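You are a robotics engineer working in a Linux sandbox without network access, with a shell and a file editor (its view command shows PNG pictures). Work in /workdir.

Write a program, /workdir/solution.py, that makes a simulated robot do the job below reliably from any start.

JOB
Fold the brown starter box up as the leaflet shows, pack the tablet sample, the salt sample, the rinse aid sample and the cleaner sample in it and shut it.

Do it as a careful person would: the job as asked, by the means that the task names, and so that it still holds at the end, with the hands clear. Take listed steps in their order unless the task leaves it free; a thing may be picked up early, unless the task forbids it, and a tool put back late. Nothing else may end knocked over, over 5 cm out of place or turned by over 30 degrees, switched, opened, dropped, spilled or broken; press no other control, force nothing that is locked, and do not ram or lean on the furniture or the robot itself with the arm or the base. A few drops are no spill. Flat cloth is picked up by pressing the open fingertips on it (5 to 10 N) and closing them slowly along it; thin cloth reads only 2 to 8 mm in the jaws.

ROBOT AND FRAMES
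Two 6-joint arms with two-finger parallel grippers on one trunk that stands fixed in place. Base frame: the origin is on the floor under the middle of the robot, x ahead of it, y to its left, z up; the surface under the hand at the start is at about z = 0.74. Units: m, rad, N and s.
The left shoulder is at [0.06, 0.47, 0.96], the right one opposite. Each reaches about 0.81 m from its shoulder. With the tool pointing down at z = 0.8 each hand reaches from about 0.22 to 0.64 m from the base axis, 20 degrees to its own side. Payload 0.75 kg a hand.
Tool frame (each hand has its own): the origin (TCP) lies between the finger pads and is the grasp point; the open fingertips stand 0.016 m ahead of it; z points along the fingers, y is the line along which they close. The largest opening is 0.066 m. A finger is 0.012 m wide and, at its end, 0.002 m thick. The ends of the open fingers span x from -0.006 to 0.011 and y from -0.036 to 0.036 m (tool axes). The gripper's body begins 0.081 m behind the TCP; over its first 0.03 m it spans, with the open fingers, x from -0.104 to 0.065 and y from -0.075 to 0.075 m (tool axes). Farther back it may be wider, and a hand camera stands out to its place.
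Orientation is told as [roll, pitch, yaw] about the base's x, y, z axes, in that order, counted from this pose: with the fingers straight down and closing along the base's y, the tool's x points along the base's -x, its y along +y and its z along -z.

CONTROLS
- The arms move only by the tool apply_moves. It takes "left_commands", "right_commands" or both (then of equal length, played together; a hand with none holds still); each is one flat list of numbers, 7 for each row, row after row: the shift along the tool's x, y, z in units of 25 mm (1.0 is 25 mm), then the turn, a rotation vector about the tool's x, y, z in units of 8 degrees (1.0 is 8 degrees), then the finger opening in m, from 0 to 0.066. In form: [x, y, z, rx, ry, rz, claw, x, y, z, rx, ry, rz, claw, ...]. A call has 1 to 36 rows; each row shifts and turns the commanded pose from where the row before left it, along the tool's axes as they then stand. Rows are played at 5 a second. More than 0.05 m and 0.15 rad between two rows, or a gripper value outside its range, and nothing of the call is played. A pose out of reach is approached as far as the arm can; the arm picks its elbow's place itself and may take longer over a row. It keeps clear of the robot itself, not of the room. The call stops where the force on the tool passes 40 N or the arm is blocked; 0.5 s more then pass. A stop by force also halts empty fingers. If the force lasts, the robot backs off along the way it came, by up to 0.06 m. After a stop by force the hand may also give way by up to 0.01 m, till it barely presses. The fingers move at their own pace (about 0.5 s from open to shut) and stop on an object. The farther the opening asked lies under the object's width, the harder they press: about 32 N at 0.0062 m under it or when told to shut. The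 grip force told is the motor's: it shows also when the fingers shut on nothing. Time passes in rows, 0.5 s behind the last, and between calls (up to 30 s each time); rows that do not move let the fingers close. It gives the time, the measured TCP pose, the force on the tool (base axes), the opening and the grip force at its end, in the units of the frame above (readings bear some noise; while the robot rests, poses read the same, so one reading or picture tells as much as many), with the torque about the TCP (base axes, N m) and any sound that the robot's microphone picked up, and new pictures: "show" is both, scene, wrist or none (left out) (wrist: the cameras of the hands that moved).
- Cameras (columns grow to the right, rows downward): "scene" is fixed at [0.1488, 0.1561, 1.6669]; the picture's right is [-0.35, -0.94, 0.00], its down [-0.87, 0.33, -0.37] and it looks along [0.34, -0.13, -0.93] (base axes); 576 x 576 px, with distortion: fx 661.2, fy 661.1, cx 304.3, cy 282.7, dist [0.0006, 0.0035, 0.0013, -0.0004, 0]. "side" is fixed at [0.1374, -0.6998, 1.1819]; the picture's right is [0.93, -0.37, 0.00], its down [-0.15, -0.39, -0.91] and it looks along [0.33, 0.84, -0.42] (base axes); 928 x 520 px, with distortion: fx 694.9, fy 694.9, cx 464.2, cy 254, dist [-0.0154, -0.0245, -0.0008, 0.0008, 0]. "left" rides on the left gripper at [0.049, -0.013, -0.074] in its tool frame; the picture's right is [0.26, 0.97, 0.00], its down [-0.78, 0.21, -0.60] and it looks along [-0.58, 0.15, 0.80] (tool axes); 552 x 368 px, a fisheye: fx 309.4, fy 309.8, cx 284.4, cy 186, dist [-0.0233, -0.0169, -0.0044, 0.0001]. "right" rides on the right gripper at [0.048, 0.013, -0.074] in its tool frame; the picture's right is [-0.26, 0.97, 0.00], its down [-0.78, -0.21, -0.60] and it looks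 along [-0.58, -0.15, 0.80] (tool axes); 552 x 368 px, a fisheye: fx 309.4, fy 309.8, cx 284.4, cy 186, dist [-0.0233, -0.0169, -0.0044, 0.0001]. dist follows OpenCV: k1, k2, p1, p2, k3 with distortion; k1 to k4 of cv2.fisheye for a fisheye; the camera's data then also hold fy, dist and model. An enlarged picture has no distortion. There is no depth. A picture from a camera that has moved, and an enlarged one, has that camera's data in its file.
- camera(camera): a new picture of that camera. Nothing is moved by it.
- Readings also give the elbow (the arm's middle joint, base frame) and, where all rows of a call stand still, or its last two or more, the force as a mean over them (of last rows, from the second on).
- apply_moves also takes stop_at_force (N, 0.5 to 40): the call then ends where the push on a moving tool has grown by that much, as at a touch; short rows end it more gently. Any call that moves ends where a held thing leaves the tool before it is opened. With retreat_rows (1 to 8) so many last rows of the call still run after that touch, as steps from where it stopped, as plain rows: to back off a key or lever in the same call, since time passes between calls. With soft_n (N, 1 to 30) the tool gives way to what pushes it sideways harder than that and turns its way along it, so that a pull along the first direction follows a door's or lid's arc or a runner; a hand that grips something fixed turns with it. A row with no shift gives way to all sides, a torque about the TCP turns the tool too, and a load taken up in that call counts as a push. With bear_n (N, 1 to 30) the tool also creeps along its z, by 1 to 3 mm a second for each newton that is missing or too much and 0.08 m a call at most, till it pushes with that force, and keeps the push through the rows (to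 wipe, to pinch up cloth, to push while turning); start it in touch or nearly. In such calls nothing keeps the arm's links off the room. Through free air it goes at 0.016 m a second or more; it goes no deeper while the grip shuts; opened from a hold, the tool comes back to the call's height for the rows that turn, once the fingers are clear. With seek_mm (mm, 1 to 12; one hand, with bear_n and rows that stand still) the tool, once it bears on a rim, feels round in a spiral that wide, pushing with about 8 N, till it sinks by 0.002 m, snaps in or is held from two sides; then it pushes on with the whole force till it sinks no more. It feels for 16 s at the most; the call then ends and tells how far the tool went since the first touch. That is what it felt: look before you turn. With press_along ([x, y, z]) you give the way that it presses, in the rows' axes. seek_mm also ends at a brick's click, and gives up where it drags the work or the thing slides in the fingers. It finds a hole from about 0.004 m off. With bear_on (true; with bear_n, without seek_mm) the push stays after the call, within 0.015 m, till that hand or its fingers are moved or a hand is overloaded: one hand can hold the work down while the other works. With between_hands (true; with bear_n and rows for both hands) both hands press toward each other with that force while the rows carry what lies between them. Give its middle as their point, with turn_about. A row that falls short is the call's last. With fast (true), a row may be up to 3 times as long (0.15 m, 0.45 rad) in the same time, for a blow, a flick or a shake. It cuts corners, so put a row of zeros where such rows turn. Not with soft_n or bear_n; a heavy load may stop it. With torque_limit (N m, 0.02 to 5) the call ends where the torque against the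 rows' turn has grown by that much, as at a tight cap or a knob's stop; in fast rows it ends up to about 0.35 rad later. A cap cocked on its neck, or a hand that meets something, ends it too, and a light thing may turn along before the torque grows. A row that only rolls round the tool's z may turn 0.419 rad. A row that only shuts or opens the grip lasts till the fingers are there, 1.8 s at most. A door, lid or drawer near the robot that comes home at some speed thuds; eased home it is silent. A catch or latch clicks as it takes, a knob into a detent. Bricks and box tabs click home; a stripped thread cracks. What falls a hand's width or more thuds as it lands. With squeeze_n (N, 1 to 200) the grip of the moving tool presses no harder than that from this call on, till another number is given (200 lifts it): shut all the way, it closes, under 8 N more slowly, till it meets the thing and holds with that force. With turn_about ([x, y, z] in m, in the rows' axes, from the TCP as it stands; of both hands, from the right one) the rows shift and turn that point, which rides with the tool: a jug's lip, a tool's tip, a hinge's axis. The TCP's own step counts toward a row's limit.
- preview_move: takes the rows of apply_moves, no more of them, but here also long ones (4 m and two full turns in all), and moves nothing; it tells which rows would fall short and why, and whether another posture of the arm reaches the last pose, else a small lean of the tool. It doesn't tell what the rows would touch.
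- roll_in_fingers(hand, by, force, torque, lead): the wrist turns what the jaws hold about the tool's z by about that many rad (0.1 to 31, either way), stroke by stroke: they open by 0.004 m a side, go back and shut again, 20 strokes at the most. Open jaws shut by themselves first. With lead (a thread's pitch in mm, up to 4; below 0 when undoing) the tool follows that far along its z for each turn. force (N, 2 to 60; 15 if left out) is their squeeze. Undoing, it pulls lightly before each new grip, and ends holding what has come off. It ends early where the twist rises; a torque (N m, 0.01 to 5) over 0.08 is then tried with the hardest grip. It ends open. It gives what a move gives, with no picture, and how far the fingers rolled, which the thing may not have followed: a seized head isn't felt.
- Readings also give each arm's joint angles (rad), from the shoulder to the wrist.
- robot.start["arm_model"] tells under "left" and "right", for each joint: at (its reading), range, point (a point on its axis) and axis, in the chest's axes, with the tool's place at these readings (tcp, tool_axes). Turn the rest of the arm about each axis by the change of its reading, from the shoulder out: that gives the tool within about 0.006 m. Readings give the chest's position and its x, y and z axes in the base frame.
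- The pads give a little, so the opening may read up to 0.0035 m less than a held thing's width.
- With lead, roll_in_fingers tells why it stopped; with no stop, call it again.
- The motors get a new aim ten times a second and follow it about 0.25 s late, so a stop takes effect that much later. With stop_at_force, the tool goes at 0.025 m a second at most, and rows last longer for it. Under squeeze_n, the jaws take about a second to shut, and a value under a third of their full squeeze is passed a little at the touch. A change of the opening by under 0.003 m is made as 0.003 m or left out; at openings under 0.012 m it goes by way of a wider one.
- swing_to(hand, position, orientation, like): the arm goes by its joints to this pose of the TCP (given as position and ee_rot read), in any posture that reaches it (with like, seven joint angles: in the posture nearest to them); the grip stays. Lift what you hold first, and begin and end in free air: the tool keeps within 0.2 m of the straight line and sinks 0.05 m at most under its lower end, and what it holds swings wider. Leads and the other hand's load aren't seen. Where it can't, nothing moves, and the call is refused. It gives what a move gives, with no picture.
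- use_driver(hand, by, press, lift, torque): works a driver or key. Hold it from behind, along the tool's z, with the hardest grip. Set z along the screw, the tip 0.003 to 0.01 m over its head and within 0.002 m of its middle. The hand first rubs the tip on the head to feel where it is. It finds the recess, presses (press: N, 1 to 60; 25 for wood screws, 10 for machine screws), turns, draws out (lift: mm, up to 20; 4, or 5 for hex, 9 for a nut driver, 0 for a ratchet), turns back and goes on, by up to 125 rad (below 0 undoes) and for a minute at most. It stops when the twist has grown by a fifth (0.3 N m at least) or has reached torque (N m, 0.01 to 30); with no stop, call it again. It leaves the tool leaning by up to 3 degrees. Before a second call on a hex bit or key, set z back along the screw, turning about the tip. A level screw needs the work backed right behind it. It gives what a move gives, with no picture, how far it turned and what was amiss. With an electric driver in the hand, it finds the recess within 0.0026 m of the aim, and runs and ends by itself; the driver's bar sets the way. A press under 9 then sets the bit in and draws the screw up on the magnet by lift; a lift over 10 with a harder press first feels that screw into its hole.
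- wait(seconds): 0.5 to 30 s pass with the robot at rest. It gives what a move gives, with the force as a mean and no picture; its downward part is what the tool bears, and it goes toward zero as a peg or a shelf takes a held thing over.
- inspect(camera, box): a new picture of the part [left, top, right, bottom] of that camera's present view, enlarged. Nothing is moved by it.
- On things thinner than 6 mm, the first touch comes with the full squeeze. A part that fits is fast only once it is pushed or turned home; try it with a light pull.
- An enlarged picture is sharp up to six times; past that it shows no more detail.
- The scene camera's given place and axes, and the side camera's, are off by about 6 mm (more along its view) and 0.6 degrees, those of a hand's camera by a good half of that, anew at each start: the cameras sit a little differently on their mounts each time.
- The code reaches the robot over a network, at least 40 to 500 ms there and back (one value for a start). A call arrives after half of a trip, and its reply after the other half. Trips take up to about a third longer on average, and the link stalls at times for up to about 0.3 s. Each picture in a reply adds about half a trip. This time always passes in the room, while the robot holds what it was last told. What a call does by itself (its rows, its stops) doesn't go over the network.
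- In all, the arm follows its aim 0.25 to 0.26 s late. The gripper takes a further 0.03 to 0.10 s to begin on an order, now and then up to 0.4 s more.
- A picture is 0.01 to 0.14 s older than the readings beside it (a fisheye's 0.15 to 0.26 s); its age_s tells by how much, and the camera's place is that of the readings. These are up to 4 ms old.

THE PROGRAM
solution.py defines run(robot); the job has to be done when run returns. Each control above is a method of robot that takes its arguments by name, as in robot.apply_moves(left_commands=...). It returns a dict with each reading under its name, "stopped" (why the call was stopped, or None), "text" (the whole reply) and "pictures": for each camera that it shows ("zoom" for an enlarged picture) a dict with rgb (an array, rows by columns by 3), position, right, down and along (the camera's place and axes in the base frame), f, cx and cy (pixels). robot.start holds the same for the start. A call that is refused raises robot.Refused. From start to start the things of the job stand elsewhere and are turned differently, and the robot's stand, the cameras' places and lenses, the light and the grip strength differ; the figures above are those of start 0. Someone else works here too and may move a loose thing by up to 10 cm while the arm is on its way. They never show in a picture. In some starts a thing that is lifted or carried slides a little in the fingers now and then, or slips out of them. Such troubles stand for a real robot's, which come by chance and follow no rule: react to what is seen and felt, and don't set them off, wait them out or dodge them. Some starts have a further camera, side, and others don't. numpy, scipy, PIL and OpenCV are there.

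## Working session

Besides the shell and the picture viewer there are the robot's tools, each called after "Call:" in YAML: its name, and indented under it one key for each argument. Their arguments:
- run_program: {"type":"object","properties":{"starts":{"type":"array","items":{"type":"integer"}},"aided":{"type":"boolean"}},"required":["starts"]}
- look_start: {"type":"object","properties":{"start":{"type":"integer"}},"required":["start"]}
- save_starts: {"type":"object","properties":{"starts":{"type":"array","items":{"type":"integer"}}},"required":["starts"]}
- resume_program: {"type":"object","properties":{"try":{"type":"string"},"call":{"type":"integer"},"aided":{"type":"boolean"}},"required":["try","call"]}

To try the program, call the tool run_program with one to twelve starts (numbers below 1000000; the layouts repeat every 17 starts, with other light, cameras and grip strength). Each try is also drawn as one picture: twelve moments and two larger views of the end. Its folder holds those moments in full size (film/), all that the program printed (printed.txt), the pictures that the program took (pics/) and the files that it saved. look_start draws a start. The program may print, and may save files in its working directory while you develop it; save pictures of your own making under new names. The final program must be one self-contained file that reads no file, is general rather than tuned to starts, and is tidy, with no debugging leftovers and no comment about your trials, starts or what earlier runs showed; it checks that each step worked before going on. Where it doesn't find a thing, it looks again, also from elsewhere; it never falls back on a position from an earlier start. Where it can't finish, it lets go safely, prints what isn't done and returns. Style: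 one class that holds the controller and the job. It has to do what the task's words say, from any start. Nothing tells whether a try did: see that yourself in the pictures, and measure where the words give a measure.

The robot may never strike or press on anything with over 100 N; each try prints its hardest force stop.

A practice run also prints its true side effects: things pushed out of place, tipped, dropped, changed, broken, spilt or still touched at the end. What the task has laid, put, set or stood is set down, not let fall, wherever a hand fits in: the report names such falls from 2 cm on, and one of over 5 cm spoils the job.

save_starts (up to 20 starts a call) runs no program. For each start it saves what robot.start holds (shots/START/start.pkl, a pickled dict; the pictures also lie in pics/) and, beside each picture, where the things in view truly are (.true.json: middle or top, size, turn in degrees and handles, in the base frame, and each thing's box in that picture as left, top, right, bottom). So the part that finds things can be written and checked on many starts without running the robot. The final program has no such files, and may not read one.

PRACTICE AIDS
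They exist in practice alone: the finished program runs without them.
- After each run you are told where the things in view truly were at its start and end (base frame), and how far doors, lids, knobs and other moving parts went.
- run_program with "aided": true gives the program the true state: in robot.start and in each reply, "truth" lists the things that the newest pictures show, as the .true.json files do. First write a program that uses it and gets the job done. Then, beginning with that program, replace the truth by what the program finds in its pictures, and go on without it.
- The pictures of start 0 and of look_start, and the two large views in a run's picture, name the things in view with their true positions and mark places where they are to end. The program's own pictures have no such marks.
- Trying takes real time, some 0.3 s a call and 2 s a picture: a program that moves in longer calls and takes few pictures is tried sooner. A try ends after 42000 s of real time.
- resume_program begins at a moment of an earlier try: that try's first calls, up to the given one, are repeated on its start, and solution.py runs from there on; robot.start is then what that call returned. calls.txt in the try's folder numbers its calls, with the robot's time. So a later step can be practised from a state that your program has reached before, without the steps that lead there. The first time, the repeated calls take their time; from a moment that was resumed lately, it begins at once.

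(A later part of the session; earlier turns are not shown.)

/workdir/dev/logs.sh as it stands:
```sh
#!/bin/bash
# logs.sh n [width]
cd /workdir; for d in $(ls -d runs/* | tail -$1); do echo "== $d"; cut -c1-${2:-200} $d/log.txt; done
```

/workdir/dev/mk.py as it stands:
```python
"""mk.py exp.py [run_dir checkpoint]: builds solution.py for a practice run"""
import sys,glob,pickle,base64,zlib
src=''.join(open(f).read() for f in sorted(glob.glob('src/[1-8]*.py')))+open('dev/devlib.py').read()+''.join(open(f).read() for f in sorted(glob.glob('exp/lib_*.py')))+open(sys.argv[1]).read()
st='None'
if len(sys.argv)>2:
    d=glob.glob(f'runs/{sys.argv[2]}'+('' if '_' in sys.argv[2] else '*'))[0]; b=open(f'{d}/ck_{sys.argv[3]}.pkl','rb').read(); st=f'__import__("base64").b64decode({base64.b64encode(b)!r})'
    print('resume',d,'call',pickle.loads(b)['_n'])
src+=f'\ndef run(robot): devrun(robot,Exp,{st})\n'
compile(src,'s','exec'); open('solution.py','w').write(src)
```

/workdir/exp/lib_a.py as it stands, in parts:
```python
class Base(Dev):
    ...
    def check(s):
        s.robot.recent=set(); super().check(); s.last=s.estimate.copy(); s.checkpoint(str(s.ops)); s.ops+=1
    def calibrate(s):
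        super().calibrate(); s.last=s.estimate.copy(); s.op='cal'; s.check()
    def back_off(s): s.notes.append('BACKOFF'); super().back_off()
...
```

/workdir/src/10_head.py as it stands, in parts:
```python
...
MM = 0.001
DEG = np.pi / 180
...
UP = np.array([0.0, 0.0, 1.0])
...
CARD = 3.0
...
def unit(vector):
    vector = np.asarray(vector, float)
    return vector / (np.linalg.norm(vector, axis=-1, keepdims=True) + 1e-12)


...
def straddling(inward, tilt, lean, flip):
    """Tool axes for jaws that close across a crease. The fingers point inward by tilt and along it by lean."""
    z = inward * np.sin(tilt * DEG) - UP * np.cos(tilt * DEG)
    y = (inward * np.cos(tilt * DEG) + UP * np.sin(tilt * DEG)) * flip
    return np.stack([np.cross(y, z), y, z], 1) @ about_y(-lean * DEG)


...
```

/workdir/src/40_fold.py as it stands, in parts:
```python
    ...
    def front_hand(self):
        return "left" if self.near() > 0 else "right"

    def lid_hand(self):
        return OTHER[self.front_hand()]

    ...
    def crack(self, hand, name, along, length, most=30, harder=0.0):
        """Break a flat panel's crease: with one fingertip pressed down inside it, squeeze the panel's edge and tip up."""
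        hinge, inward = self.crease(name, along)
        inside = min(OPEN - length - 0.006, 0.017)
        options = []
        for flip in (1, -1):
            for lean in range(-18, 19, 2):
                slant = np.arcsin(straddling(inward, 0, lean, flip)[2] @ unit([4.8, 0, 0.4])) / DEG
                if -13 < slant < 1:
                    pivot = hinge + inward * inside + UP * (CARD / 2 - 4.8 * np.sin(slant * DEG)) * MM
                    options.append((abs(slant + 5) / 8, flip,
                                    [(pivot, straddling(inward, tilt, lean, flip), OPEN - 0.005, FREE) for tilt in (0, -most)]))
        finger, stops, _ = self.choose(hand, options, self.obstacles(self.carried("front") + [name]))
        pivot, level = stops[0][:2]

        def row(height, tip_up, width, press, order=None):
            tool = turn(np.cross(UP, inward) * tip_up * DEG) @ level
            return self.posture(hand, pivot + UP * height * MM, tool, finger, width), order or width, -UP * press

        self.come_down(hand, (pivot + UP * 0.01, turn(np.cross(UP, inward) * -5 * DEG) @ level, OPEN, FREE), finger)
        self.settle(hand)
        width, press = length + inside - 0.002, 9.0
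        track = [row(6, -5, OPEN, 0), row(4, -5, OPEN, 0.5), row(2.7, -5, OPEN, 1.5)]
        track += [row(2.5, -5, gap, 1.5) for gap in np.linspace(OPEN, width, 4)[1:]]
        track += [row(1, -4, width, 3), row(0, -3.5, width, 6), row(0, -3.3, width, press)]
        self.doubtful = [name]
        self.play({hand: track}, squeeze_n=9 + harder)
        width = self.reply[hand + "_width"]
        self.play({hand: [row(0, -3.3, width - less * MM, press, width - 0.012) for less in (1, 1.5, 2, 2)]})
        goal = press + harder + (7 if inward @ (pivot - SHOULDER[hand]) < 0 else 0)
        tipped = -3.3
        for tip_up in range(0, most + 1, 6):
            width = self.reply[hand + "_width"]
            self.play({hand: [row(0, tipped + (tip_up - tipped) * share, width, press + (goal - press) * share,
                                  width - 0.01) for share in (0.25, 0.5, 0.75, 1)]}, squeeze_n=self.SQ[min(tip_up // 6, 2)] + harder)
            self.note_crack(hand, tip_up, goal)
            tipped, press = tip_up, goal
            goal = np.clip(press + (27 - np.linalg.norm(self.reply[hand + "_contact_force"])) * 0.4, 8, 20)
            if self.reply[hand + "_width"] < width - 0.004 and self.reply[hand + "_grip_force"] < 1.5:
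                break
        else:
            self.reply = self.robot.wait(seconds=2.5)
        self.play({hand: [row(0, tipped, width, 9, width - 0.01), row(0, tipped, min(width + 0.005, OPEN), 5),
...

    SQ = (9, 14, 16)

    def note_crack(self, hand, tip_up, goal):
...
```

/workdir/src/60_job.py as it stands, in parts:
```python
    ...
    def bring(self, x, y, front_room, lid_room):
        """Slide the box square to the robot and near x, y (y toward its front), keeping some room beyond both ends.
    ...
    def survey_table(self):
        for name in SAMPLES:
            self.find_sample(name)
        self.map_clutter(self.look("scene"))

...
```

```bash
cd /workdir; cat dev/devlib.py; cat src/35_things* src/50_pack*; ls runs | tail -15
```

```text
import pickle, builtins, time
np.set_printoptions(precision=2,suppress=True,linewidth=200)
_LOG=open('log.txt','w') if not globals().get('OFFLINE') else None
def log(*a): builtins.print(*a,file=_LOG,flush=True)
TN={'front wall':'front','wall top':'top','inner wall':'inner','back wall':'back','lid':'lid','lid flap':'flap'}
for _s,_m in(('right','+'),('left','-')): TN.update({_s+' side':'side'+_m,_s+' front ear':'ear'+_m,_s+' back ear':'rear'+_m,_s+' lid wing':'wing'+_m})
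class Spy:
    def __init__(s,r,n=0): s.r=r; s.n=n; s.start=r.start; s.Refused=r.Refused; s.T={}; s.fresh={}; s.recent=set(); s.note(r.start)
    def look_near(s,j): pass
    def note(s,r):
        t=r.get('truth') or []
        if isinstance(t,dict): t=t['things']
        s.fresh={}
        for x in t:
            n=x['name'].replace('brown starter box ',''); s.fresh[TN.get(n,n.replace('brown starter ',''))]=x
        s.T.update(s.fresh); s.recent|=set(s.fresh)
    def __getattr__(s,k):
        def f(**a):
            r=getattr(s.r,k)(**a); s.n+=1
            if r.get('pictures'): s.note(r)
            if r.get('stopped'): log('   STOP call',s.n,r['stopped'][:75])
            for l in r.get('text','').split('\n'):
                if any(w in l for w in('sound','heard','click','short','microphone','reach')): log('   TEXT call',s.n,l.replace('approached as far as the arm can','')[:130])
            return r
        return f
KEEP=('estimate','sent','aim','heading','trim','push','width','mount','scene_camera')
class Dev(StarterBoxJob):
    def __init__(s,robot,state=None):
        s.shots=0; s.views=[]
        if state is None: super().__init__(Spy(robot))
        else:
            st=pickle.loads(state); s.__dict__.update(st); s.robot=Spy(robot,st['_n']); s.robot.T={**st.get('_T',{}),**s.robot.T}; s.edges=s.cut_edges(); s.grids=s.panel_grids()
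            s.scene_camera['rgb']=np.zeros((576,576,3),np.uint8)
    def checkpoint(s,name):
        st={k:v for k,v in s.__dict__.items() if k not in('robot','edges','grids','views','shots','checks')}; st['_n']=s.robot.n; st['_T']=s.robot.T
        st['scene_camera']={k:v for k,v in s.scene_camera.items() if k!='rgb'}; st['reply']={k:v for k,v in s.reply.items() if k not in('pictures','arm_model','truth')}
        open(f'ck_{name}.pkl','wb').write(pickle.dumps(st))
    def as_view(s,camera,picture):
        v=super().as_view(camera,picture); s.views.append(dict({k:x for k,x in v.items() if k not in('brown','light')},T=dict(s.robot.T),fresh=list(s.robot.fresh),est=s.estimate.copy(),n=s.robot.n)); return v
    def dump(s): pickle.dump(dict(views=s.views,mount=s.mount,scene_camera=s.scene_camera,estimate=s.estimate,checks=getattr(s,'checks',[])),open('views.pkl','wb'))
    def rep(s,h,f=0,tag=''):
        q=s.joints(h); p=s.in_box(s.tip(h,f)); a=s.in_box(s.tip(h,f,s.aim[h],s.width[h]))
        log('t%.0f c%d'%(s.reply['time'],s.robot.n),tag,h,'aim',a.round(1),'tip',p.round(1),'dq',np.degrees(q-s.aim[h]).round(1),'F',s.reply[h+'_contact_force'],'w',s.reply[h+'_width'])
    def truth(s,P=None,size=0.36,tag=''):
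        v=s.look('scene',s.on_box(0,0,0) if P is None else P,size); t=s.robot.fresh
        log('   TRUE',tag,{k:x['now'] for k,x in t.items() if 'now' in x and abs(x['now'])>0.5},[t['box'][k] for k in('centre','yaw','tilt')] if 'box' in t else ''); return v
    def adopt(s):
        T=s.robot.T; b=T['box']; yaw=b['yaw']*DEG
        s.estimate[SLOTS['box']]=[*b['centre'][:2],yaw]
        for k in FOLDS:
            if k in s.robot.recent: s.estimate[SLOTS[k]]=T[k]['now']*DEG
    def side(s,P,size):
        c=s.sidecam; d=np.array(P)-c['position']; z=d@c['along']
        u=c['cx']+c['f']*(d@c['right'])/z; v=c['cy']+c['f']*(d@c['down'])/z
        H,W=520,928; hh=size/2*c['f']/z; hw=hh*W/H
        u=np.clip(u,hw,W-hw); v=np.clip(v,hh,H-hh)
        return s.robot.inspect(camera='side',box=[int(u-hw),int(v-hh),int(u+hw),int(v+hh)])
    def overlay(s,view,matches=(),scale=1,arms=False,wire=False):
        im=cv2.resize(np.ascontiguousarray(view['rgb'][:,:,::-1]),None,fx=scale,fy=scale,interpolation=cv2.INTER_CUBIC)
        px=lambda q:(int((q[0]+.5)*scale),int((q[1]+.5)*scale))
        if arms:
            m=cv2.resize(s.hidden_by_arms(view),None,fx=scale,fy=scale)>0.5; cs,_=cv2.findContours(m.astype(np.uint8),cv2.RETR_LIST,cv2.CHAIN_APPROX_NONE); cv2.drawContours(im,cs,-1,(255,255,0),1)
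        if wire:
            for n,(sh,ax) in s.panel_frames().items():
                c=np.array(PANELS[n][3],float); c=np.vstack([np.linspace(a,b,6) for a,b in zip(c,np.roll(c,-1,0))]); P=sh+np.c_[c,c[:,0]*0]*MM@ax.T
                cv2.polylines(im,[np.array([px(q) for q in s.project(view,P)])],True,(255,255,255),1)
        for m in matches:
            if m['view'] is view:
                for q,g,f in zip(m['targets'],m['good'],m['found']): cv2.circle(im,px(q),1,(0,255,0) if g else (0,0,255) if f else (255,0,0),-1)
        return im
def devrun(robot,cls,state=None):
    d=cls(robot,state)
    if state is None and 'side' in robot.start['pictures']: d.sidecam={k:v for k,v in robot.start['pictures']['side'].items() if k!='rgb'}
    try: d.main()
    except Exception:
        import traceback; log(traceback.format_exc()[-500:] if not isinstance(__import__('sys').exc_info()[1],Unfinished) else 'UNFINISHED'); builtins.print('EXC')
    finally: d.dump()

    # ------------------------------------------------------------------ the samples and whatever else stands about

    @staticmethod
    def tints(view):
        """The log of red and of blue over green, counted from the grey of the room, and the brightness."""
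        colour = cv2.GaussianBlur(np.asarray(view["rgb"], np.float32), (0, 0), 0.8) + 4
        tint, bright = np.log(colour[..., ::2] / colour[..., 1:2]), colour.mean(-1)
        grey = (bright > 45) & (bright < 220) & (np.linalg.norm(tint - [0.02, -0.08], axis=-1) < 0.16)
        return (tint - np.median(np.vstack([tint[grey], [(0.02, -0.08)] * 500]), 0)).astype(np.float32), bright

    def on_level(self, view, pixel, height):
        """The point at a height above the table that a pixel shows."""
        eye, axes = self.camera_pose(view)
        ray = np.array([0.0, 0.0, 1.0])
        for _ in range(25):
            ray = unit(ray + np.r_[(pixel - self.lens(view, ray)) / view["f"] * 0.8, 0] * ray[2])
        ray = axes @ ray
        return eye + ray * (TABLE + height - eye[2]) / min(ray[2], -0.05)

    def floor_at(self, point):
        x, y, _ = self.in_box(np.r_[point[:2], TABLE])
        return CARD * MM * (abs(x) < 91 and -71 < y < 250)

    def block(self, place, size):
        """The corners of a sample at a place (x, y, yaw)."""
        return np.r_[place[:2], TABLE + self.floor_at(place)] + (CORNERS * size * MM) @ about_z(place[2]).T

    def fit_block(self, view, votes, middle, size):
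        """The place at which a block's outline takes in the most votes, and how well it then covers them."""
        def outline(place):
            mask = np.zeros(votes.shape, np.uint8)
            pixels = np.clip(self.project(view, self.block(place, size)), -2000, 2000)
            return cv2.fillConvexPoly(mask, cv2.convexHull(np.round(pixels * 16).astype(np.int32)), 1, shift=4)

        def loss(place):
            return -cv2.mean(votes, outline(place))[0]

        place = min((np.r_[middle[:2], yaw] for yaw in np.arange(0, 180, 15) * DEG), key=loss)
        for step in (4, 1.5):
            simplex = place + np.vstack([np.zeros(3), np.diag([MM, MM, 2 * DEG]) * step])
            place = minimize(loss, place, method="Nelder-Mead", options=dict(initial_simplex=simplex, maxfev=60)).x
        inside = outline(place) > 0
        around = cv2.distanceTransform((~inside).astype(np.uint8), cv2.DIST_L2, 3) < 0.35 * np.sqrt(inside.sum())
        return place, (votes[inside] > 0).sum() / max(1, (inside | around & (votes > 0)).sum())

    def blobs_of(self, view, colour):
        """Patches of a tint, at several depths of it: the middle, the area, how pale it is and each pixel's vote for it."""
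        tint, bright = self.tints(view)
        along = tint @ unit(colour) / np.linalg.norm(colour)
        across = np.abs(tint @ (unit(colour)[::-1] * [1, -1])) / np.linalg.norm(colour)
        hidden = self.hidden_by_arms(view) > 0
        for depth in (0.4, 0.52, 0.7):
            blobs = ((along > depth) & (across < 0.3 * along + 0.05) & (bright > 18) & ~hidden).astype(np.uint8)
            blobs = cv2.morphologyEx(blobs, cv2.MORPH_CLOSE, np.ones((3, 3), np.uint8))
            blobs = cv2.morphologyEx(blobs, cv2.MORPH_OPEN, np.ones((3, 3), np.uint8))
            _, labels, stats, middles = cv2.connectedComponentsWithStats(blobs)
            for label in np.flatnonzero(stats[1:, cv2.CC_STAT_AREA] > 60) + 1:
                hull = cv2.convexHull(cv2.findNonZero((labels == label).astype(np.uint8)))
                filled = cv2.fillConvexPoly(np.zeros_like(blobs), hull, 1) > 0
                lettering = filled & (bright > np.median(bright[labels == label]))
                votes = np.where(hidden, 0, np.where((blobs > 0) | lettering, 1, np.where(filled, -0.3, -1)))
                pale = max(0, 0.8 - np.percentile(along[labels == label], 70))
                yield middles[label], filled.sum(), pale, votes.astype(np.float32)

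    def spot_sample(self, view, name, near=None, within=0.03):
        """The best match in a view for a sample that lies flat or on its side: (quality, place, size)."""
        (length, width, height), colour, _ = SAMPLES[name]
        best = (0.0, None, None)
        for pixel, area, pale, votes in self.blobs_of(view, colour):
            middle = self.on_level(view, pixel, 0.012)
            outline = self.project(view, self.block(middle, (length, width, height))).astype(np.float32)
            if (0.3 < area / (cv2.contourArea(cv2.convexHull(outline)) + 1) < 2.2 and 0.2 < middle[0] < 0.85
                    and abs(middle[1]) < 0.5 and (near is None or np.linalg.norm(middle[:2] - near[:2]) < within)):
                for size, doubt in (((length, width, height), pale), ((length, height, width), pale + 0.08)):
                    if best[0] < 0.93 - doubt:
                        place, quality = self.fit_block(view, votes, middle, size)
                        best = max(best, (quality - doubt, place, size), key=lambda match: match[0])
        return best

    def map_clutter(self, view):
        """Points on all coloured or black things on the table, but for the box and the samples."""
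        tint, bright = self.tints(view)
        area = dict(height=0.012, cell=0.004, x_range=(0.27, 0.76), y_range=(-0.46, 0.46))
        colour, inside, x, y = self.table_map(view, np.linalg.norm(tint, axis=-1), **area)
        bright = self.table_map(view, bright, **area)[0]
        known = self.hidden_by_arms(view).astype(np.uint8)
        shapes = [shift + np.c_[PANELS[name][3], np.zeros(len(PANELS[name][3]))] * MM @ axes.T
                  for name, (shift, axes) in self.panel_frames().items()]
        for shape in shapes + [self.block(place, size) for place, size in self.samples.values()]:
            cv2.fillConvexPoly(known, cv2.convexHull(self.project(view, shape).round().astype(np.int32)), 1)
        inside &= self.table_map(view, cv2.dilate(known, np.ones((9, 9), np.uint8)), **area)[0] == 0
        things = inside & ((colour > 0.2) | (bright < 0.4 * np.median(bright[inside & (np.abs(y) < 0.25)])))
        things = cv2.morphologyEx(things.astype(np.uint8), cv2.MORPH_OPEN, np.ones((3, 3), np.uint8))
        rim = (things > cv2.erode(things, np.ones((3, 3), np.uint8))) & (x > 0.305)
        self.clutter = np.vstack([np.c_[x[rim], y[rim], np.full(rim.sum(), TABLE + z)] for z in (0.015, 0.04)])

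    # ------------------------------------------------------------------ packing

    def obstacles(self, skip=()):
        """Points on the card, on the samples and on all else that stands about, but for the named."""
        points = [self.card_points(skip), self.clutter]
        for name, (place, size) in self.samples.items():
            if name not in skip:
                corners = self.block(place, size)[1::2]
                points += [np.linspace(a, b, 8) for a in corners for b in corners]
        return np.vstack(points)

    def find_sample(self, name):
        """Look for a sample from above, and failing that with the hands' cameras; tells whether it was found."""
        def views():
            if name in self.samples:
                yield self.look("scene", np.r_[self.samples[name][0][:2], TABLE], 0.34)
            yield self.look("scene")
            for y in (0.15, -0.15, 0.0, 0.3, -0.3):
                for x in (0.6, 0.42):
                    yield self.glance("left" if y >= 0 else "right", np.array([x, y, TABLE]))

        for view in views():
            quality, place, size = self.spot_sample(view, name)
            if quality > 0.72:
                self.samples[name] = place, size
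                return True
        self.samples.pop(name, None)
        return False

    def glance(self, hand, point, distance=0.29, veer=0):
        """A view of a point from a hand's camera, above all that stands up."""
        top = self.card_points()[:, 2].max(initial=TABLE + 0.05) + 0.045
        for tilt in range(20, 61, 5):
            tool = attitude(self.bearing(hand, point) + veer, tilt)
            sight = tool @ [-np.sin(17 * DEG), 0, np.cos(17 * DEG)]
            tip = point - sight * distance + tool @ (FINGERTIP - self.mount[hand][0])
            q = self.posture(hand, tip - sight * max(0, top - tip[2]) / -sight[2], tool)
            if self.in_range(q) and q[2] > 0.65:
                break
        self.set_width(hand, OPEN)
        self.swing(hand, q)
        self.reply = self.robot.wait(seconds=0.5)
        view = self.look(hand)
        self.park(hand)
        return view

    def is_packed(self, name):
        """Whether a sample was last seen on the box's floor, clear of where the wings and the flap come down."""
        if name not in self.samples:
            return False
        corners = np.array([self.in_box(corner) for corner in self.block(*self.samples[name])])
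        return bool(np.all(np.abs(corners[:, :2] - [0, 1]) < [79, 58]))

    def carrying_stops(self, name, hand):
        """Ways to take a sample by its long sides and lay it in its berth; the hand leans along it to reach farther."""
        (place, size), (x, y, bearing) = self.samples[name], SAMPLES[name][2]
        start, end = np.r_[place[:2], TABLE + self.floor_at(place)], self.on_box(x, y, CARD)
        grip, options = size[1] * MM, []
        gap = min(grip + 0.024, OPEN) if self.floor_at(place) == 0 else grip + 0.012
        for heading in np.arange(-2, 3) * 180 + place[2] / DEG:
            for last in np.arange(-3, 4) * 180 + self.yaw() / DEG + bearing:
                if abs(heading - self.bearing(hand, start)) > 135 or abs(last - self.bearing(hand, end)) > 135:
                    continue
                for tilt in range(-10, 36, 5):
                    for lean in (-10, -5, 0, 5, 10):
                        for ease in {0, lean}:
                            rise = UP * (0.004 + abs(np.sin(lean * DEG)) * grip / 2)
                            first, final = attitude(heading, tilt) @ about_x(lean * DEG), attitude(last, tilt) @ about_x(ease * DEG)
                            options.append((abs(tilt - 5) / 5 + abs(lean) / 2 + abs(ease) / 4 + abs(last - heading) / 60, 0,
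                                            [(start + rise, first, gap, FREE), (end + rise, final, grip + 0.01, FREE)]))
        return self.rate(hand, options, self.obstacles([name]))

    def pull_sample(self, name, hand):
        """Draw a sample nearer with two fingertips on its top, turning it to point toward the shoulder."""
        place, size = self.samples[name]
        top = np.r_[place[:2], TABLE + (size[2] + 2) * MM]
        bearing, others = self.bearing(hand, top), cKDTree(np.vstack([self.obstacles([name]), self.footprint()])[:, :2])
        swing = np.clip(wrap(2 * (bearing * DEG - place[2])) / 2 / DEG, -50, 50)
        options = []
        for veer in range(-45, 46, 15):
            way = about_z((bearing + veer) * DEG)[:, 0]
            for length in (0.015, 0.03, 0.045, 0.06, 0.075):
                lack = max(0, 0.048 - others.query(np.linspace(top - way * 0.01, top - way * length, 5)[:, :2])[0].min())
                far = max(0, np.linalg.norm((top - way * length - SHOULDER[hand])[:2]) - 0.61)
                for tilt in (25, 35, 45):
                    across = abs(np.sin((bearing - swing / 2) * DEG - place[2]))
                    width = min((size[1] - 12) / max(np.sqrt(1 - across ** 2), 0.1), (size[0] - 14) / max(across, 0.1)) * MM
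                    options.append((lack * 3000 + far * 300 + tilt / 10, 0,
                                    [(top - way * length * share, attitude(bearing + swing * (share - 0.5), tilt), width, FREE)
                                     for share in (0, 1)]))
        _, ((point, tool, width, _), (goal, turned, _, _)), _ = self.choose(hand, options, self.obstacles([name]))
        self.come_down(hand, (point + UP * 0.01, tool, width, FREE))
        self.settle(hand, 1.5 * MM)
        self.play({hand: self.line_track(hand, [(point + UP * 0.002, tool, width, FREE), (point, tool, width, -UP * 3),
                                                (goal, turned, width, -UP * 3)], 0.003)})
        self.withdraw(hand)

    def footprint(self):
        return np.vstack([shift + self.grids[name] @ axes.T for name, (shift, axes) in self.panel_frames().items()])

    def holds(self, hand, size):
        return -5 * MM < self.reply[hand + "_width"] - size[1] * MM < 6 * MM

    def pack(self, name):
        """Lay a sample in its berth, or bring it within better reach."""
        plans = {hand: self.carrying_stops(name, hand) for hand in HANDS}
        hand = min(HANDS, key=lambda hand: plans[hand][0])
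        if plans[hand][0] > 22:
            place = np.r_[self.samples[name][0][:2], TABLE]
            return self.pull_sample(name, min(HANDS, key=lambda hand: np.linalg.norm(place - SHOULDER[hand])))
        (point, tool, gap, _), (end, final, loose, _) = plans[hand][2]
        place, size = self.samples[name]
        self.come_down(hand, (point + UP * 0.012 - tool[:, 2] * 0.035, tool, gap, FREE))
        self.settle(hand, 1.5 * MM)
        self.reply = self.robot.wait(seconds=0.5)
        quality, seen, _ = self.spot_sample(self.look(hand), name, place)
        self.note_seen(name, quality, seen)
        if quality < 0.6 or np.linalg.norm(seen[:2] - place[:2]) > 0.015 or abs(wrap(2 * (seen[2] - place[2]))) > 24 * DEG:
            raise Setback(f"the {name} sample is no longer where it was")
        point = point + np.r_[seen[:2] - place[:2], 0]
        self.play({hand: self.line_track(hand, [(point + UP * 0.02, tool, gap, FREE), (point, tool, gap, FREE)], 0.006)})
        self.settle(hand, 1.5 * MM, 2)
        self.set_width(hand, 0.0, squeeze_n=7)
        self.reply = self.robot.wait(seconds=0.5)
        if not self.holds(hand, size):
            raise Setback(f"the {name} sample was missed")
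        inside = np.clip(self.in_box(point)[:2], (-140, -120), (140, 290))
        outside = self.on_box(*inside, 0) * [1, 1, 0] + UP * point[2]
        way = [(point + UP * 0.026, tool), (outside + UP * 0.026, tool), (outside + UP * 0.054, tool), (end + UP * 0.051, final)]
        self.play({hand: self.line_track(hand, [(spot, axes, 0.0, FREE) for spot, axes in way], 0.012)}, True)
        self.glide(hand, end + UP * 0.025, step=0.008, carrying=True)
        self.settle(hand, 2 * MM, 2)
        self.play({hand: self.line_track(hand, [(end + UP * 0.003, final, 0.0, FREE), (end, final, 0.0, -UP * 1.5)], 0.004)})
        self.set_width(hand, loose)
        self.samples[name] = np.r_[end[:2], np.arctan2(final[1, 1], final[0, 1]) + np.pi / 2], size
        self.withdraw(hand, -final[:, 2] * 0.02)

    def note_seen(self, name, quality, seen):
        pass
049_start3
050_start3
051_start3
052_start3
053_start3
054_start3
055_start3
056_start3
057_start3
057_start5
058_start3
059_start3
060_start3
061_start3
062_start3
```

View /workdir/start0/pics/000_side.png

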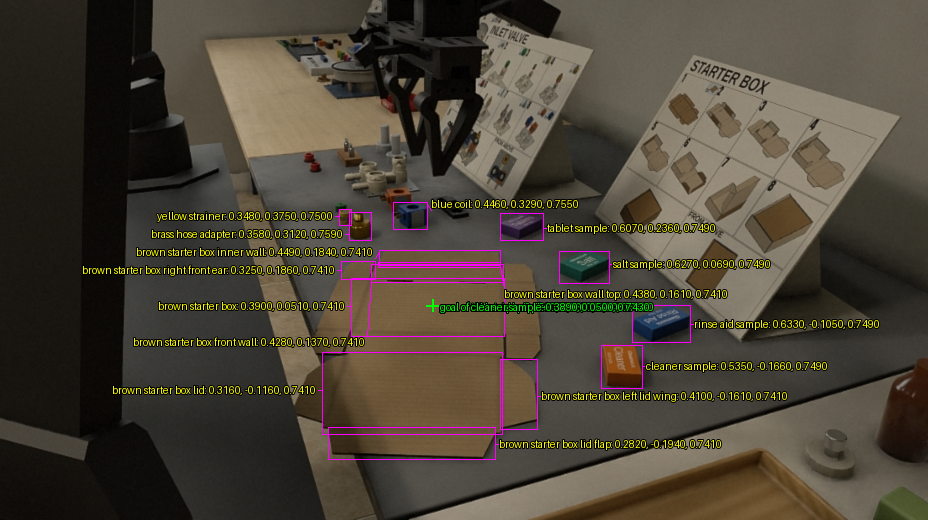

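```bash
cd /workdir; dev/logs.sh 3 260; for d in runs/057*; do echo $d; cut -c1-200 $d/log.txt | head -40; done
```

```text
== runs/060_start3
 2 c123 t179 crack side- | 55.9/6/31 55.4/12/27 44.9/0/25 =>  @343,4,-178 d[-6, -1, 2]
 3 c147 t213 crack wing- | 53.1/8/25 52.7/12/26 52.0/15/28 51.1/15/27 39.3/0/24 => wing-10 @340,5,-179 d[-3, 1, -1]
 4 c171 t252 crack flap | 49.7/8/25 49.2/11/29 48.5/14/29 47.8/15/28 35.7/0/21 => flap12 @340,19,-179 d[0, 14, 0]
 5 c188 t284 drag |  =>  @391,1,-179 d[-4, 1, 1]
 6 c213 t324 crack side+ | 52.9/6/28 52.7/12/27 52.2/15/28 40.7/0/19 => side+6 @399,-2,-180 d[8, -3, -1]
 7 c240 t369 crack inner | 51.3/9/29 51.1/12/27 50.6/15/26 50.1/14/29 45.1/16/29 44.6/14/30 43.9/15/23 => inner14 @394,-16,178 d[-5, -14, -2]
 8 c262 t403 crack wing+ | 42.6/9/30 42.1/12/28 41.6/15/27 41.4/14/28 33.1/0/22 => wing+8 @406,-14,179 d[12, 2, 1]
== runs/061_start3
  down t149.8 ang 0.0 phi -2.5 w57.0 g1 F21 overlap 2.53 [-80.2 -37.8   1.8]
  shut t151.3 ang 0.0 phi -2.5 w56.8 g9 F22 overlap 2.52 [-80.1 -37.8   1.8]
   -1 t152.6 ang 2.8 phi -0.6 w56.8 g9 F27 overlap 2.75 [-80.1 -37.7   1.8]
    1 t153.7 ang 5.6 phi 1.7 w56.6 g9 F26 overlap 2.70 [-80.2 -37.6   1.8]
    4 t154.8 ang 8.3 phi 3.7 w56.6 g8 F27 overlap 2.84 [-80.  -37.8   1.8]
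    6 t155.9 ang 11.2 phi 6.1 w56.4 g8 F27 overlap 2.73 [-80.  -37.7   2.1]
    9 t157.5 ang 0.0 phi 8.0 w46.0 g0 F24 overlap -6.41 [-80.4 -37.8   2.3]
 2 c130 t175  |  =>  @344,4,-179 d[-5, -1, 1]
  down t182.4 ang 0.3 phi -3.2 w47.8 g7 F13 overlap 2.89 [-79.7 199.2   1.1]
  shut t183.9 ang 0.2 phi -3.2 w47.8 g7 F13 overlap 2.82 [-79.8 199.2   1.1]
   -1 t185.0 ang 2.4 phi -1.6 w47.6 g7 F21 overlap 2.88 [-79.9 199.3   1.1]
    1 t186.1 ang 5.3 phi 0.7 w47.6 g6 F21 overlap 2.92 [-80.  199.    1.2]
    4 t187.2 ang 8.7 phi 3.2 w47.6 g6 F22 overlap 3.01 [-79.8 199.2   1.1]
    6 t188.8 ang 11.7 phi 5.8 w47.1 g9 F21 overlap 2.84 [-80.4 199.3   1.3]
    9 t189.9 ang 14.4 phi 8.1 w46.9 g8 F22 overlap 2.73 [-80.3 199.1   1.4]
   11 t191.5 ang 0.1 phi 10.3 w37.0 g0 F24 overlap -6.56 [-81.  198.9   1.4]
 3 c161 t208  |  =>  @341,6,-179 d[-3, 2, 0]
== runs/062_start3
 2 c140 t178  | 0/0 0/8 w55.0 ov2.7 2/7 4/7 6/6 8/6 9/6 11/6 12/5 14/5 0/0 =>  @341,3,-178 d[-8, -2, 2]
 3 c183 t221  | 0/0 0/9 w56.6 ov2.8 3/8 4/8 6/8 8/7 9/7 11/7 12/7 14/6 15/5 16/9 1/0 =>  @336,2,-177 d[-5, -1, 1]
 4 c236 t263  | 1/0 1/8 w58.7 ov3.4 4/7 5/8 7/8 9/7 10/7 12/7 14/6 15/6 17/9 19/8 20/8 22/7 24/7 25/6 27/6 29/9 10/0 => side-10 @332,1,-176 d[-4, -1, 1]
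 5 c267 t301  | 10/0 10/7 w56.4 ov10.6 12/5 14/15 16/16 17/16 20/17 20/12 =>  @323,0,-174 d[-9, -1, 2]
 6 c296 t332  | 0/4 0/3 w46.7 ov2.9 2/5 4/4 6/3 7/4 1/2 =>  @320,1,-175 d[-3, 1, -1]
 7 c335 t367  | 1/10 1/9 w47.1 ov3.4 3/9 5/16 7/16 9/15 11/15 13/14 15/14 17/14 3/0 => wing-3 @314,2,-176 d[-6, 1, -1]
   STOP call 385 stopped in row 1 (right hand): the force on the tool passed its limit at 47
nspace(0,1,slow+1)[1:]]},squeeze_n=sq2 if sq2 and tip_up>0 else squeeze)
    ~~~~~~~~~^^^^^^^^^^^^^^^^^^^^^^^^^^^^^^^^^^^^^^^^^^^^^^^^^^^^^^^^^^^^^^^^^^^^^^^^^^^^^^^^^^^^^^^^^^^^^^^^^^^^^^^^^^^^^^^^^^^^^^^^^^^^^^^^^^^^^^^^^^^^^^^^^^^^^^^^^^^^^^^^^^^^^^^^^^^^^^^^^^^^^^^^^^^^^^^^^^^
  File "solution.py", line 306, in play
    raise Setback(stopped.split(";")[0])
<run_path>.Setback: stopped in row 1 (right hand): the force on the tool passed its limit at 47 N (the readings are from after the stop)

runs/057_start3
 0 c61 t80 cal |  =>   
 1 c84 t116 drag |  =>  @357,1,-180 d[12, -6, 0]
 2 c99 t139 drag |  =>  @349,5,-180 d[4, -2, 0]
 3 c124 t176 crack side- |  => side-3 @344,4,-179 d[-5, -1, 1]
 4 c150 t217 crack side- |  => side-16 @331,1,-175 d[-13, -3, 4]
 5 c166 t248 drag |  =>  @344,4,-178 d[-1, -3, 2]
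 6 c203 t306 fold_over side- | held ear--16 side-142 rear--16 => side-87 ear--12 rear--12  
 7 c219 t337 drag |  =>  @390,-26,-180 d[-5, 2, 0]
 8 c247 t379 crack side+ |  => side+16 @395,-28,180 d[5, -2, 0]
   TEXT call 255 left hand out of reach, approached as far as the arm can: row 9 (row 9: the arm would meet the robot's body; short by 0.012 m and 0.0 rad)
 9 c281 t440 fold_over side+ | l30[0, 12, 0, 0] held side+135 => side+81 @398,-28,179 d[3, 0, -1]
10 c313 t497 fold_ear ear- | held ear-133 side-84 rear--12 => side-80 ear-77  
11 c347 t556 fold_ear ear+ | held ear+136 side+76 => side+75 ear+80  
12 c381 t612 fold_ear rear- | held rear-133 side-79 ear-77 => rear-77  
13 c414 t675 fold_ear rear+ | l16[0, 0, 3, 0] held rear+142 side+75 ear+79 => rear+83  
14 c438 t708 crack inner |  =>  @402,-32,179 d[-1, -5, 0]
15 c465 t752 crack inner | l23 => top8 inner6 @403,-39,179 d[1, -7, 0]
16 c496 t806 fold_over front | held inner14 top18 front83 => front46 @405,-36,179 d[2, 3, 0]
   STOP call 513 stopped in row 2 (left hand): the force on the tool passed its limit at 40 N (the readings are from after the stop); the commanded pose is now the mea
   PRINT rolling the front wall over: stopped in row 2 (left hand): the force on the tool passed its limit at 40 N (the readings are from after the stop); the commanded pose is now the measured one
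17 c530 t858 roll_front | BACKOFF => front52 top26 inner19 side+81 side-83 ear-82  
   STOP call 552 stopped in row 3 (left hand): the held thing left the tool; the commanded pose is now the measured one
   PRINT rolling the front wall over: stopped in row 3 (left hand): the held thing left the tool; the commanded pose is now the measured one
18 c569 t917 roll_front | held inner80 top66 front88 ear-89 ear+89 side-87 side+87 -12:30 BACKOFF => top38 inner50 side-87 ear-85 @398,-20,-179 d[-5, 17, 2]
   STOP call 583 stopped in row 3 (left hand): the force on the tool passed its limit at 40 N (the readings are from after the stop); the commanded pose is now the mea
   PRINT rolling the front wall over: stopped in row 3 (left hand): the force on the tool passed its limit at 40 N (the readings are from after the stop); the commanded pose is now the measured one
19 c599 t963 roll_front | BACKOFF => front42 top43 ear-83  
20 c649 t1036 roll_front | held inner82 front23 top78 ear+98 ear-98 side+81 side-87 -12:30 -12:25 -12:0 -16:0 -20:0 -24:0 -28:0 -12:0 0:0 -12:0 -20:0 -28:0 => front30 top33 inner40 ear-77 @400,-19,-17
21 c678 t1081 fold_over front | held inner50 top43 front41 => front41 top43 inner50 side-82  
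22 c727 t1153 roll_front | held inner82 front23 top78 ear+98 ear-99 side+81 side-87 -12:30 -12:25 -12:0 -16:0 -20:0 -24:0 -28:0 -12:0 0:0 -12:0 -20:0 -28:0 => front29 top34 inner42 side-84 @404,-17,-1
Traceback (most recent call last):
  File "solution.py", line 1693, in devrun
    try: d.main()
         ~~~~~~^^
  File "solution.py", line 1736, in main
    if s.angle('wing+')<12 and s.angle('wing-')<12: s.fold_tray()
                                                    ~~~~~~~~~~~^^
  File "solution.py", line 1594, in fold_tray
    self.persist("rolling the front wall over",
    ~~~~~~~~~~~~^^^^^^^^^^^^^^^^^^^^^^^^^^^^^^^
runs/057_start5
 0 c61 t88 cal |  =>   
 1 c84 t125 drag |  =>  @355,-109,-1 d[10, -5, -1]
 2 c107 t166 crack side+ |  => side+5 @351,-109,-1 d[-4, 0, 0]
 3 c132 t207 crack side+ |  => side+20 @346,-107,-3 d[-5, 2, -2]
 4 c169 t270 fold_over side+ | held side+142 ear+-17 rear+-17 => side+87 ear+-14 rear+-14  
 5 c189 t307 drag |  =>  @390,-108,-1 d[-5, -4, -1]
 6 c216 t358 crack side- |  => side-17 @397,-108,-1 d[7, 0, 0]
   TEXT call 224 right hand out of reach, approached as far as the arm can: row 9 (row 9: the arm would meet the robot's body; short by 0.004 m and 0.0 rad)
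 7 c250 t422 fold_over side- | r20[0, 5, 0, 0] l68[0, 0, 0, 27] held side-144 ear--20 rear--20 => side-87 ear--13 rear--13 @400,-106,0 d[3, 2, 1]
 8 c282 t483 fold_ear ear+ | held ear+130 side+76 rear+-14 => side+76 ear+76  
   STOP call 296 stopped in row 7 (right hand): the held thing left the tool; the commanded pose is now the measured one
   PRINT turning the ears in: stopped in row 7 (right hand): the held thing left the tool; the commanded pose is now the measured one
 9 c311 t538 fold_ear ear- | BACKOFF => side-82 ear-67 @395,-95,-4 d[-6, 13, -4]
   TEXT call 326 left hand out of reach, approached as far as the arm can: row 7 (row 7: joint 2 at its end (1 is at the shoulder); short by 0.005 m and 0.052 rad)
   TEXT call 327 left hand out of reach, approached as far as the arm can: row 2 (row 2: joint 2 at its end (1 is at the shoulder); short by 0.005 m and 0.035 rad)
   STOP call 331 stopped in row 6 (left hand): the force on the tool passed its limit at 40 N (the readings are from after the stop); the commanded pose is now the mea
   PRINT turning the ears in: stopped in row 6 (left hand): the force on the tool passed its limit at 40 N (the readings are from after the stop); the commanded pose is now the measured one
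10 c346 t601 fold_ear rear+ | l106 held rear+135 side+81 ear+76 BACKOFF => side+81 rear+78 @392,-87,2 d[-3, 8, 6]
11 c368 t638 drag |  =>  @397,-101,0 d[2, 3, 0]
12 c402 t699 fold_ear rear- | held rear-137 side-71 ear-67 => side-70 rear-80  
13 c429 t746 crack inner |  => top7 inner6 @399,-96,0 d[1, 3, 0]
14 c464 t806 fold_over front | held inner14 top17 front82 => front46 side+79  
   STOP call 487 stopped in row 4 (right hand): the held thing left the tool; the commanded pose is now the measured one
   PRINT rolling the front wall over: stopped in row 4 (right hand): the held thing left the tool; the commanded pose is now the measured one
15 c504 t866 roll_front | held inner51 top96 front88 ear+90 ear-90 side+90 side-90 -12:29 BACKOFF => front52 top54 inner38 side+87 ear+85 side-87 ear-85  
   STOP call 525 stopped in row 2 (right hand): the force on the tool passed its limit at 40 N (the readings are from after the stop); the commanded pose is now the me
   PRINT rolling the front wall over: stopped in row 2 (right hand): the force on the tool passed its limit at 40 N (the readings are from after the stop); the commanded pose is now the measured one
16 c542 t924 roll_front | BACKOFF => front31 top61 inner29 side+85 ear+77 side-82 ear-73 @404,-94,1 d[3, 2, 1]
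17 c592 t999 roll_front | held inner61 front18 top99 ear+100 ear-100 side+86 side-86 -12:30 -12:25 -12:0 -16:0 -20:0 -24:0 -28:0 -12:0 0:0 -12:0 -20:0 -28:0 => front18 top110 inner68 side+81 ear+98 ea
18 c610 t1028 crack inner |  => front5 top124 inner51 side+73 ear+94 side-73 ear-94 @406,-89,1 d[1, 6, 0]
19 c632 t1066 drag |  =>  @403,-96,0 d[8, 8, 0]
   STOP call 648 stopped in row 5 (right hand): the arm was blocked; the commanded pose is now the measured one
   PRINT rolling the front wall over: stopped in row 5 (right hand): the arm was blocked; the commanded pose is now the measured one
20 c663 t1113 fold_over front | BACKOFF => front10 top133 inner49 ear+76 rear+67 ear-69 rear-64 @411,-100,2 d[8, -4, 2]
21 c683 t1149 drag |  =>  @405,-101,1 d[10, 3, 1]
Traceback (most recent call last):
  File "solution.py", line 1693, in devrun
    try: d.main()
         ~~~~~~^^
  File "solution.py", line 1736, in main
```

```bash
cd /workdir; python3 - <<'E'
import re
p='src/40_fold.py'; s=open(p).read()
s=s.replace("""            for lean in range(-18, 19, 2):
                slant = np.arcsin(straddling(inward, 0, lean, flip)[2] @ unit([4.8, 0, 0.4])) / DEG
                if -13 < slant < 1:
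                    pivot = hinge + inward * inside + UP * (CARD / 2 - 4.8 * np.sin(slant * DEG)) * MM
                    options.append((abs(slant + 5) / 8, flip,""","""            for lean in range(-24, 25, 2):
                slant = np.arcsin(straddling(inward, 0, lean, flip)[2] @ unit([4.8, 0, 0.4])) / DEG
                if abs(slant - self.SLANT) < 3:
                    pivot = hinge + inward * inside + UP * (CARD / 2 + 4.8 * abs(np.sin(slant * DEG))) * MM
                    options.append((abs(slant - self.SLANT) / 8, flip,""")
s=s.replace("track += [row(1, -4, width, 3), row(0, -3.5, width, 6), row(0, -3.3, width, press)]","track += [row(1, -5, width, 3), row(0, self.DIG, width, 6), row(0, self.DIG, width, press)]")
s=s.replace("[row(0, -3.3, width - less * MM, press, width - 0.012) for less in (1, 1.5, 2, 2)]","[row(0, self.DIG, width - less * MM, press, width - 0.012) for less in (1, 1.5, 2, 2)]")
s=s.replace("tipped = -3.3","tipped = self.DIG").replace(", squeeze_n=self.SQ[min(tip_up // 6, 2)] + harder)",")").replace("    SQ = (9, 14, 16)\n","    SLANT, DIG = -14, -3.3\n")
open(p,'w').write(s)
E
cat > exp/a.py <<'E'
class Exp(Base):
    def note_crack(s,h,a,P): s.notes.append('%.0f/%.0f'%(s.reply[h+'_width']*1e3,np.linalg.norm(s.reply[h+'_contact_force'])))
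    def main(s):
        s.calibrate(); s.survey_table()
        near, far = ("+", "-")[::s.near()]; F,B=s.front_hand(),s.lid_hand()
        k=int(s.robot.start['left_position'][0]*1e4)
        V=[(-14,-3.3),(-14,-5.5),(-22,-3.3),(-22,-5.5),(-5,-5.5),(14,-4.5)]
        for i,(x,hand,name,along,L,most) in enumerate(((.35,F,'side'+far,-35,.045,30),(.35,B,'wing'+far,196,.0375,30),(.385,B,'flap',0,.0365,30),(.395,F,'side'+near,-35,.045,30),(.395,F,'inner',0,.042,36),(.4,B,'wing'+near,196,.0375,30))):
            if s.bring(x,.03,.19,.32): s.check()
            s.SLANT,s.DIG=V[(i+k)%6]; s.notes.append('V%s'%(V[(i+k)%6],))
            try: s.crack(hand,name,along,L,most)
            except Setback: s.back_off()
            s.check()
E
python3 dev/mk.py exp/a.py
```

```text
(no output)
```

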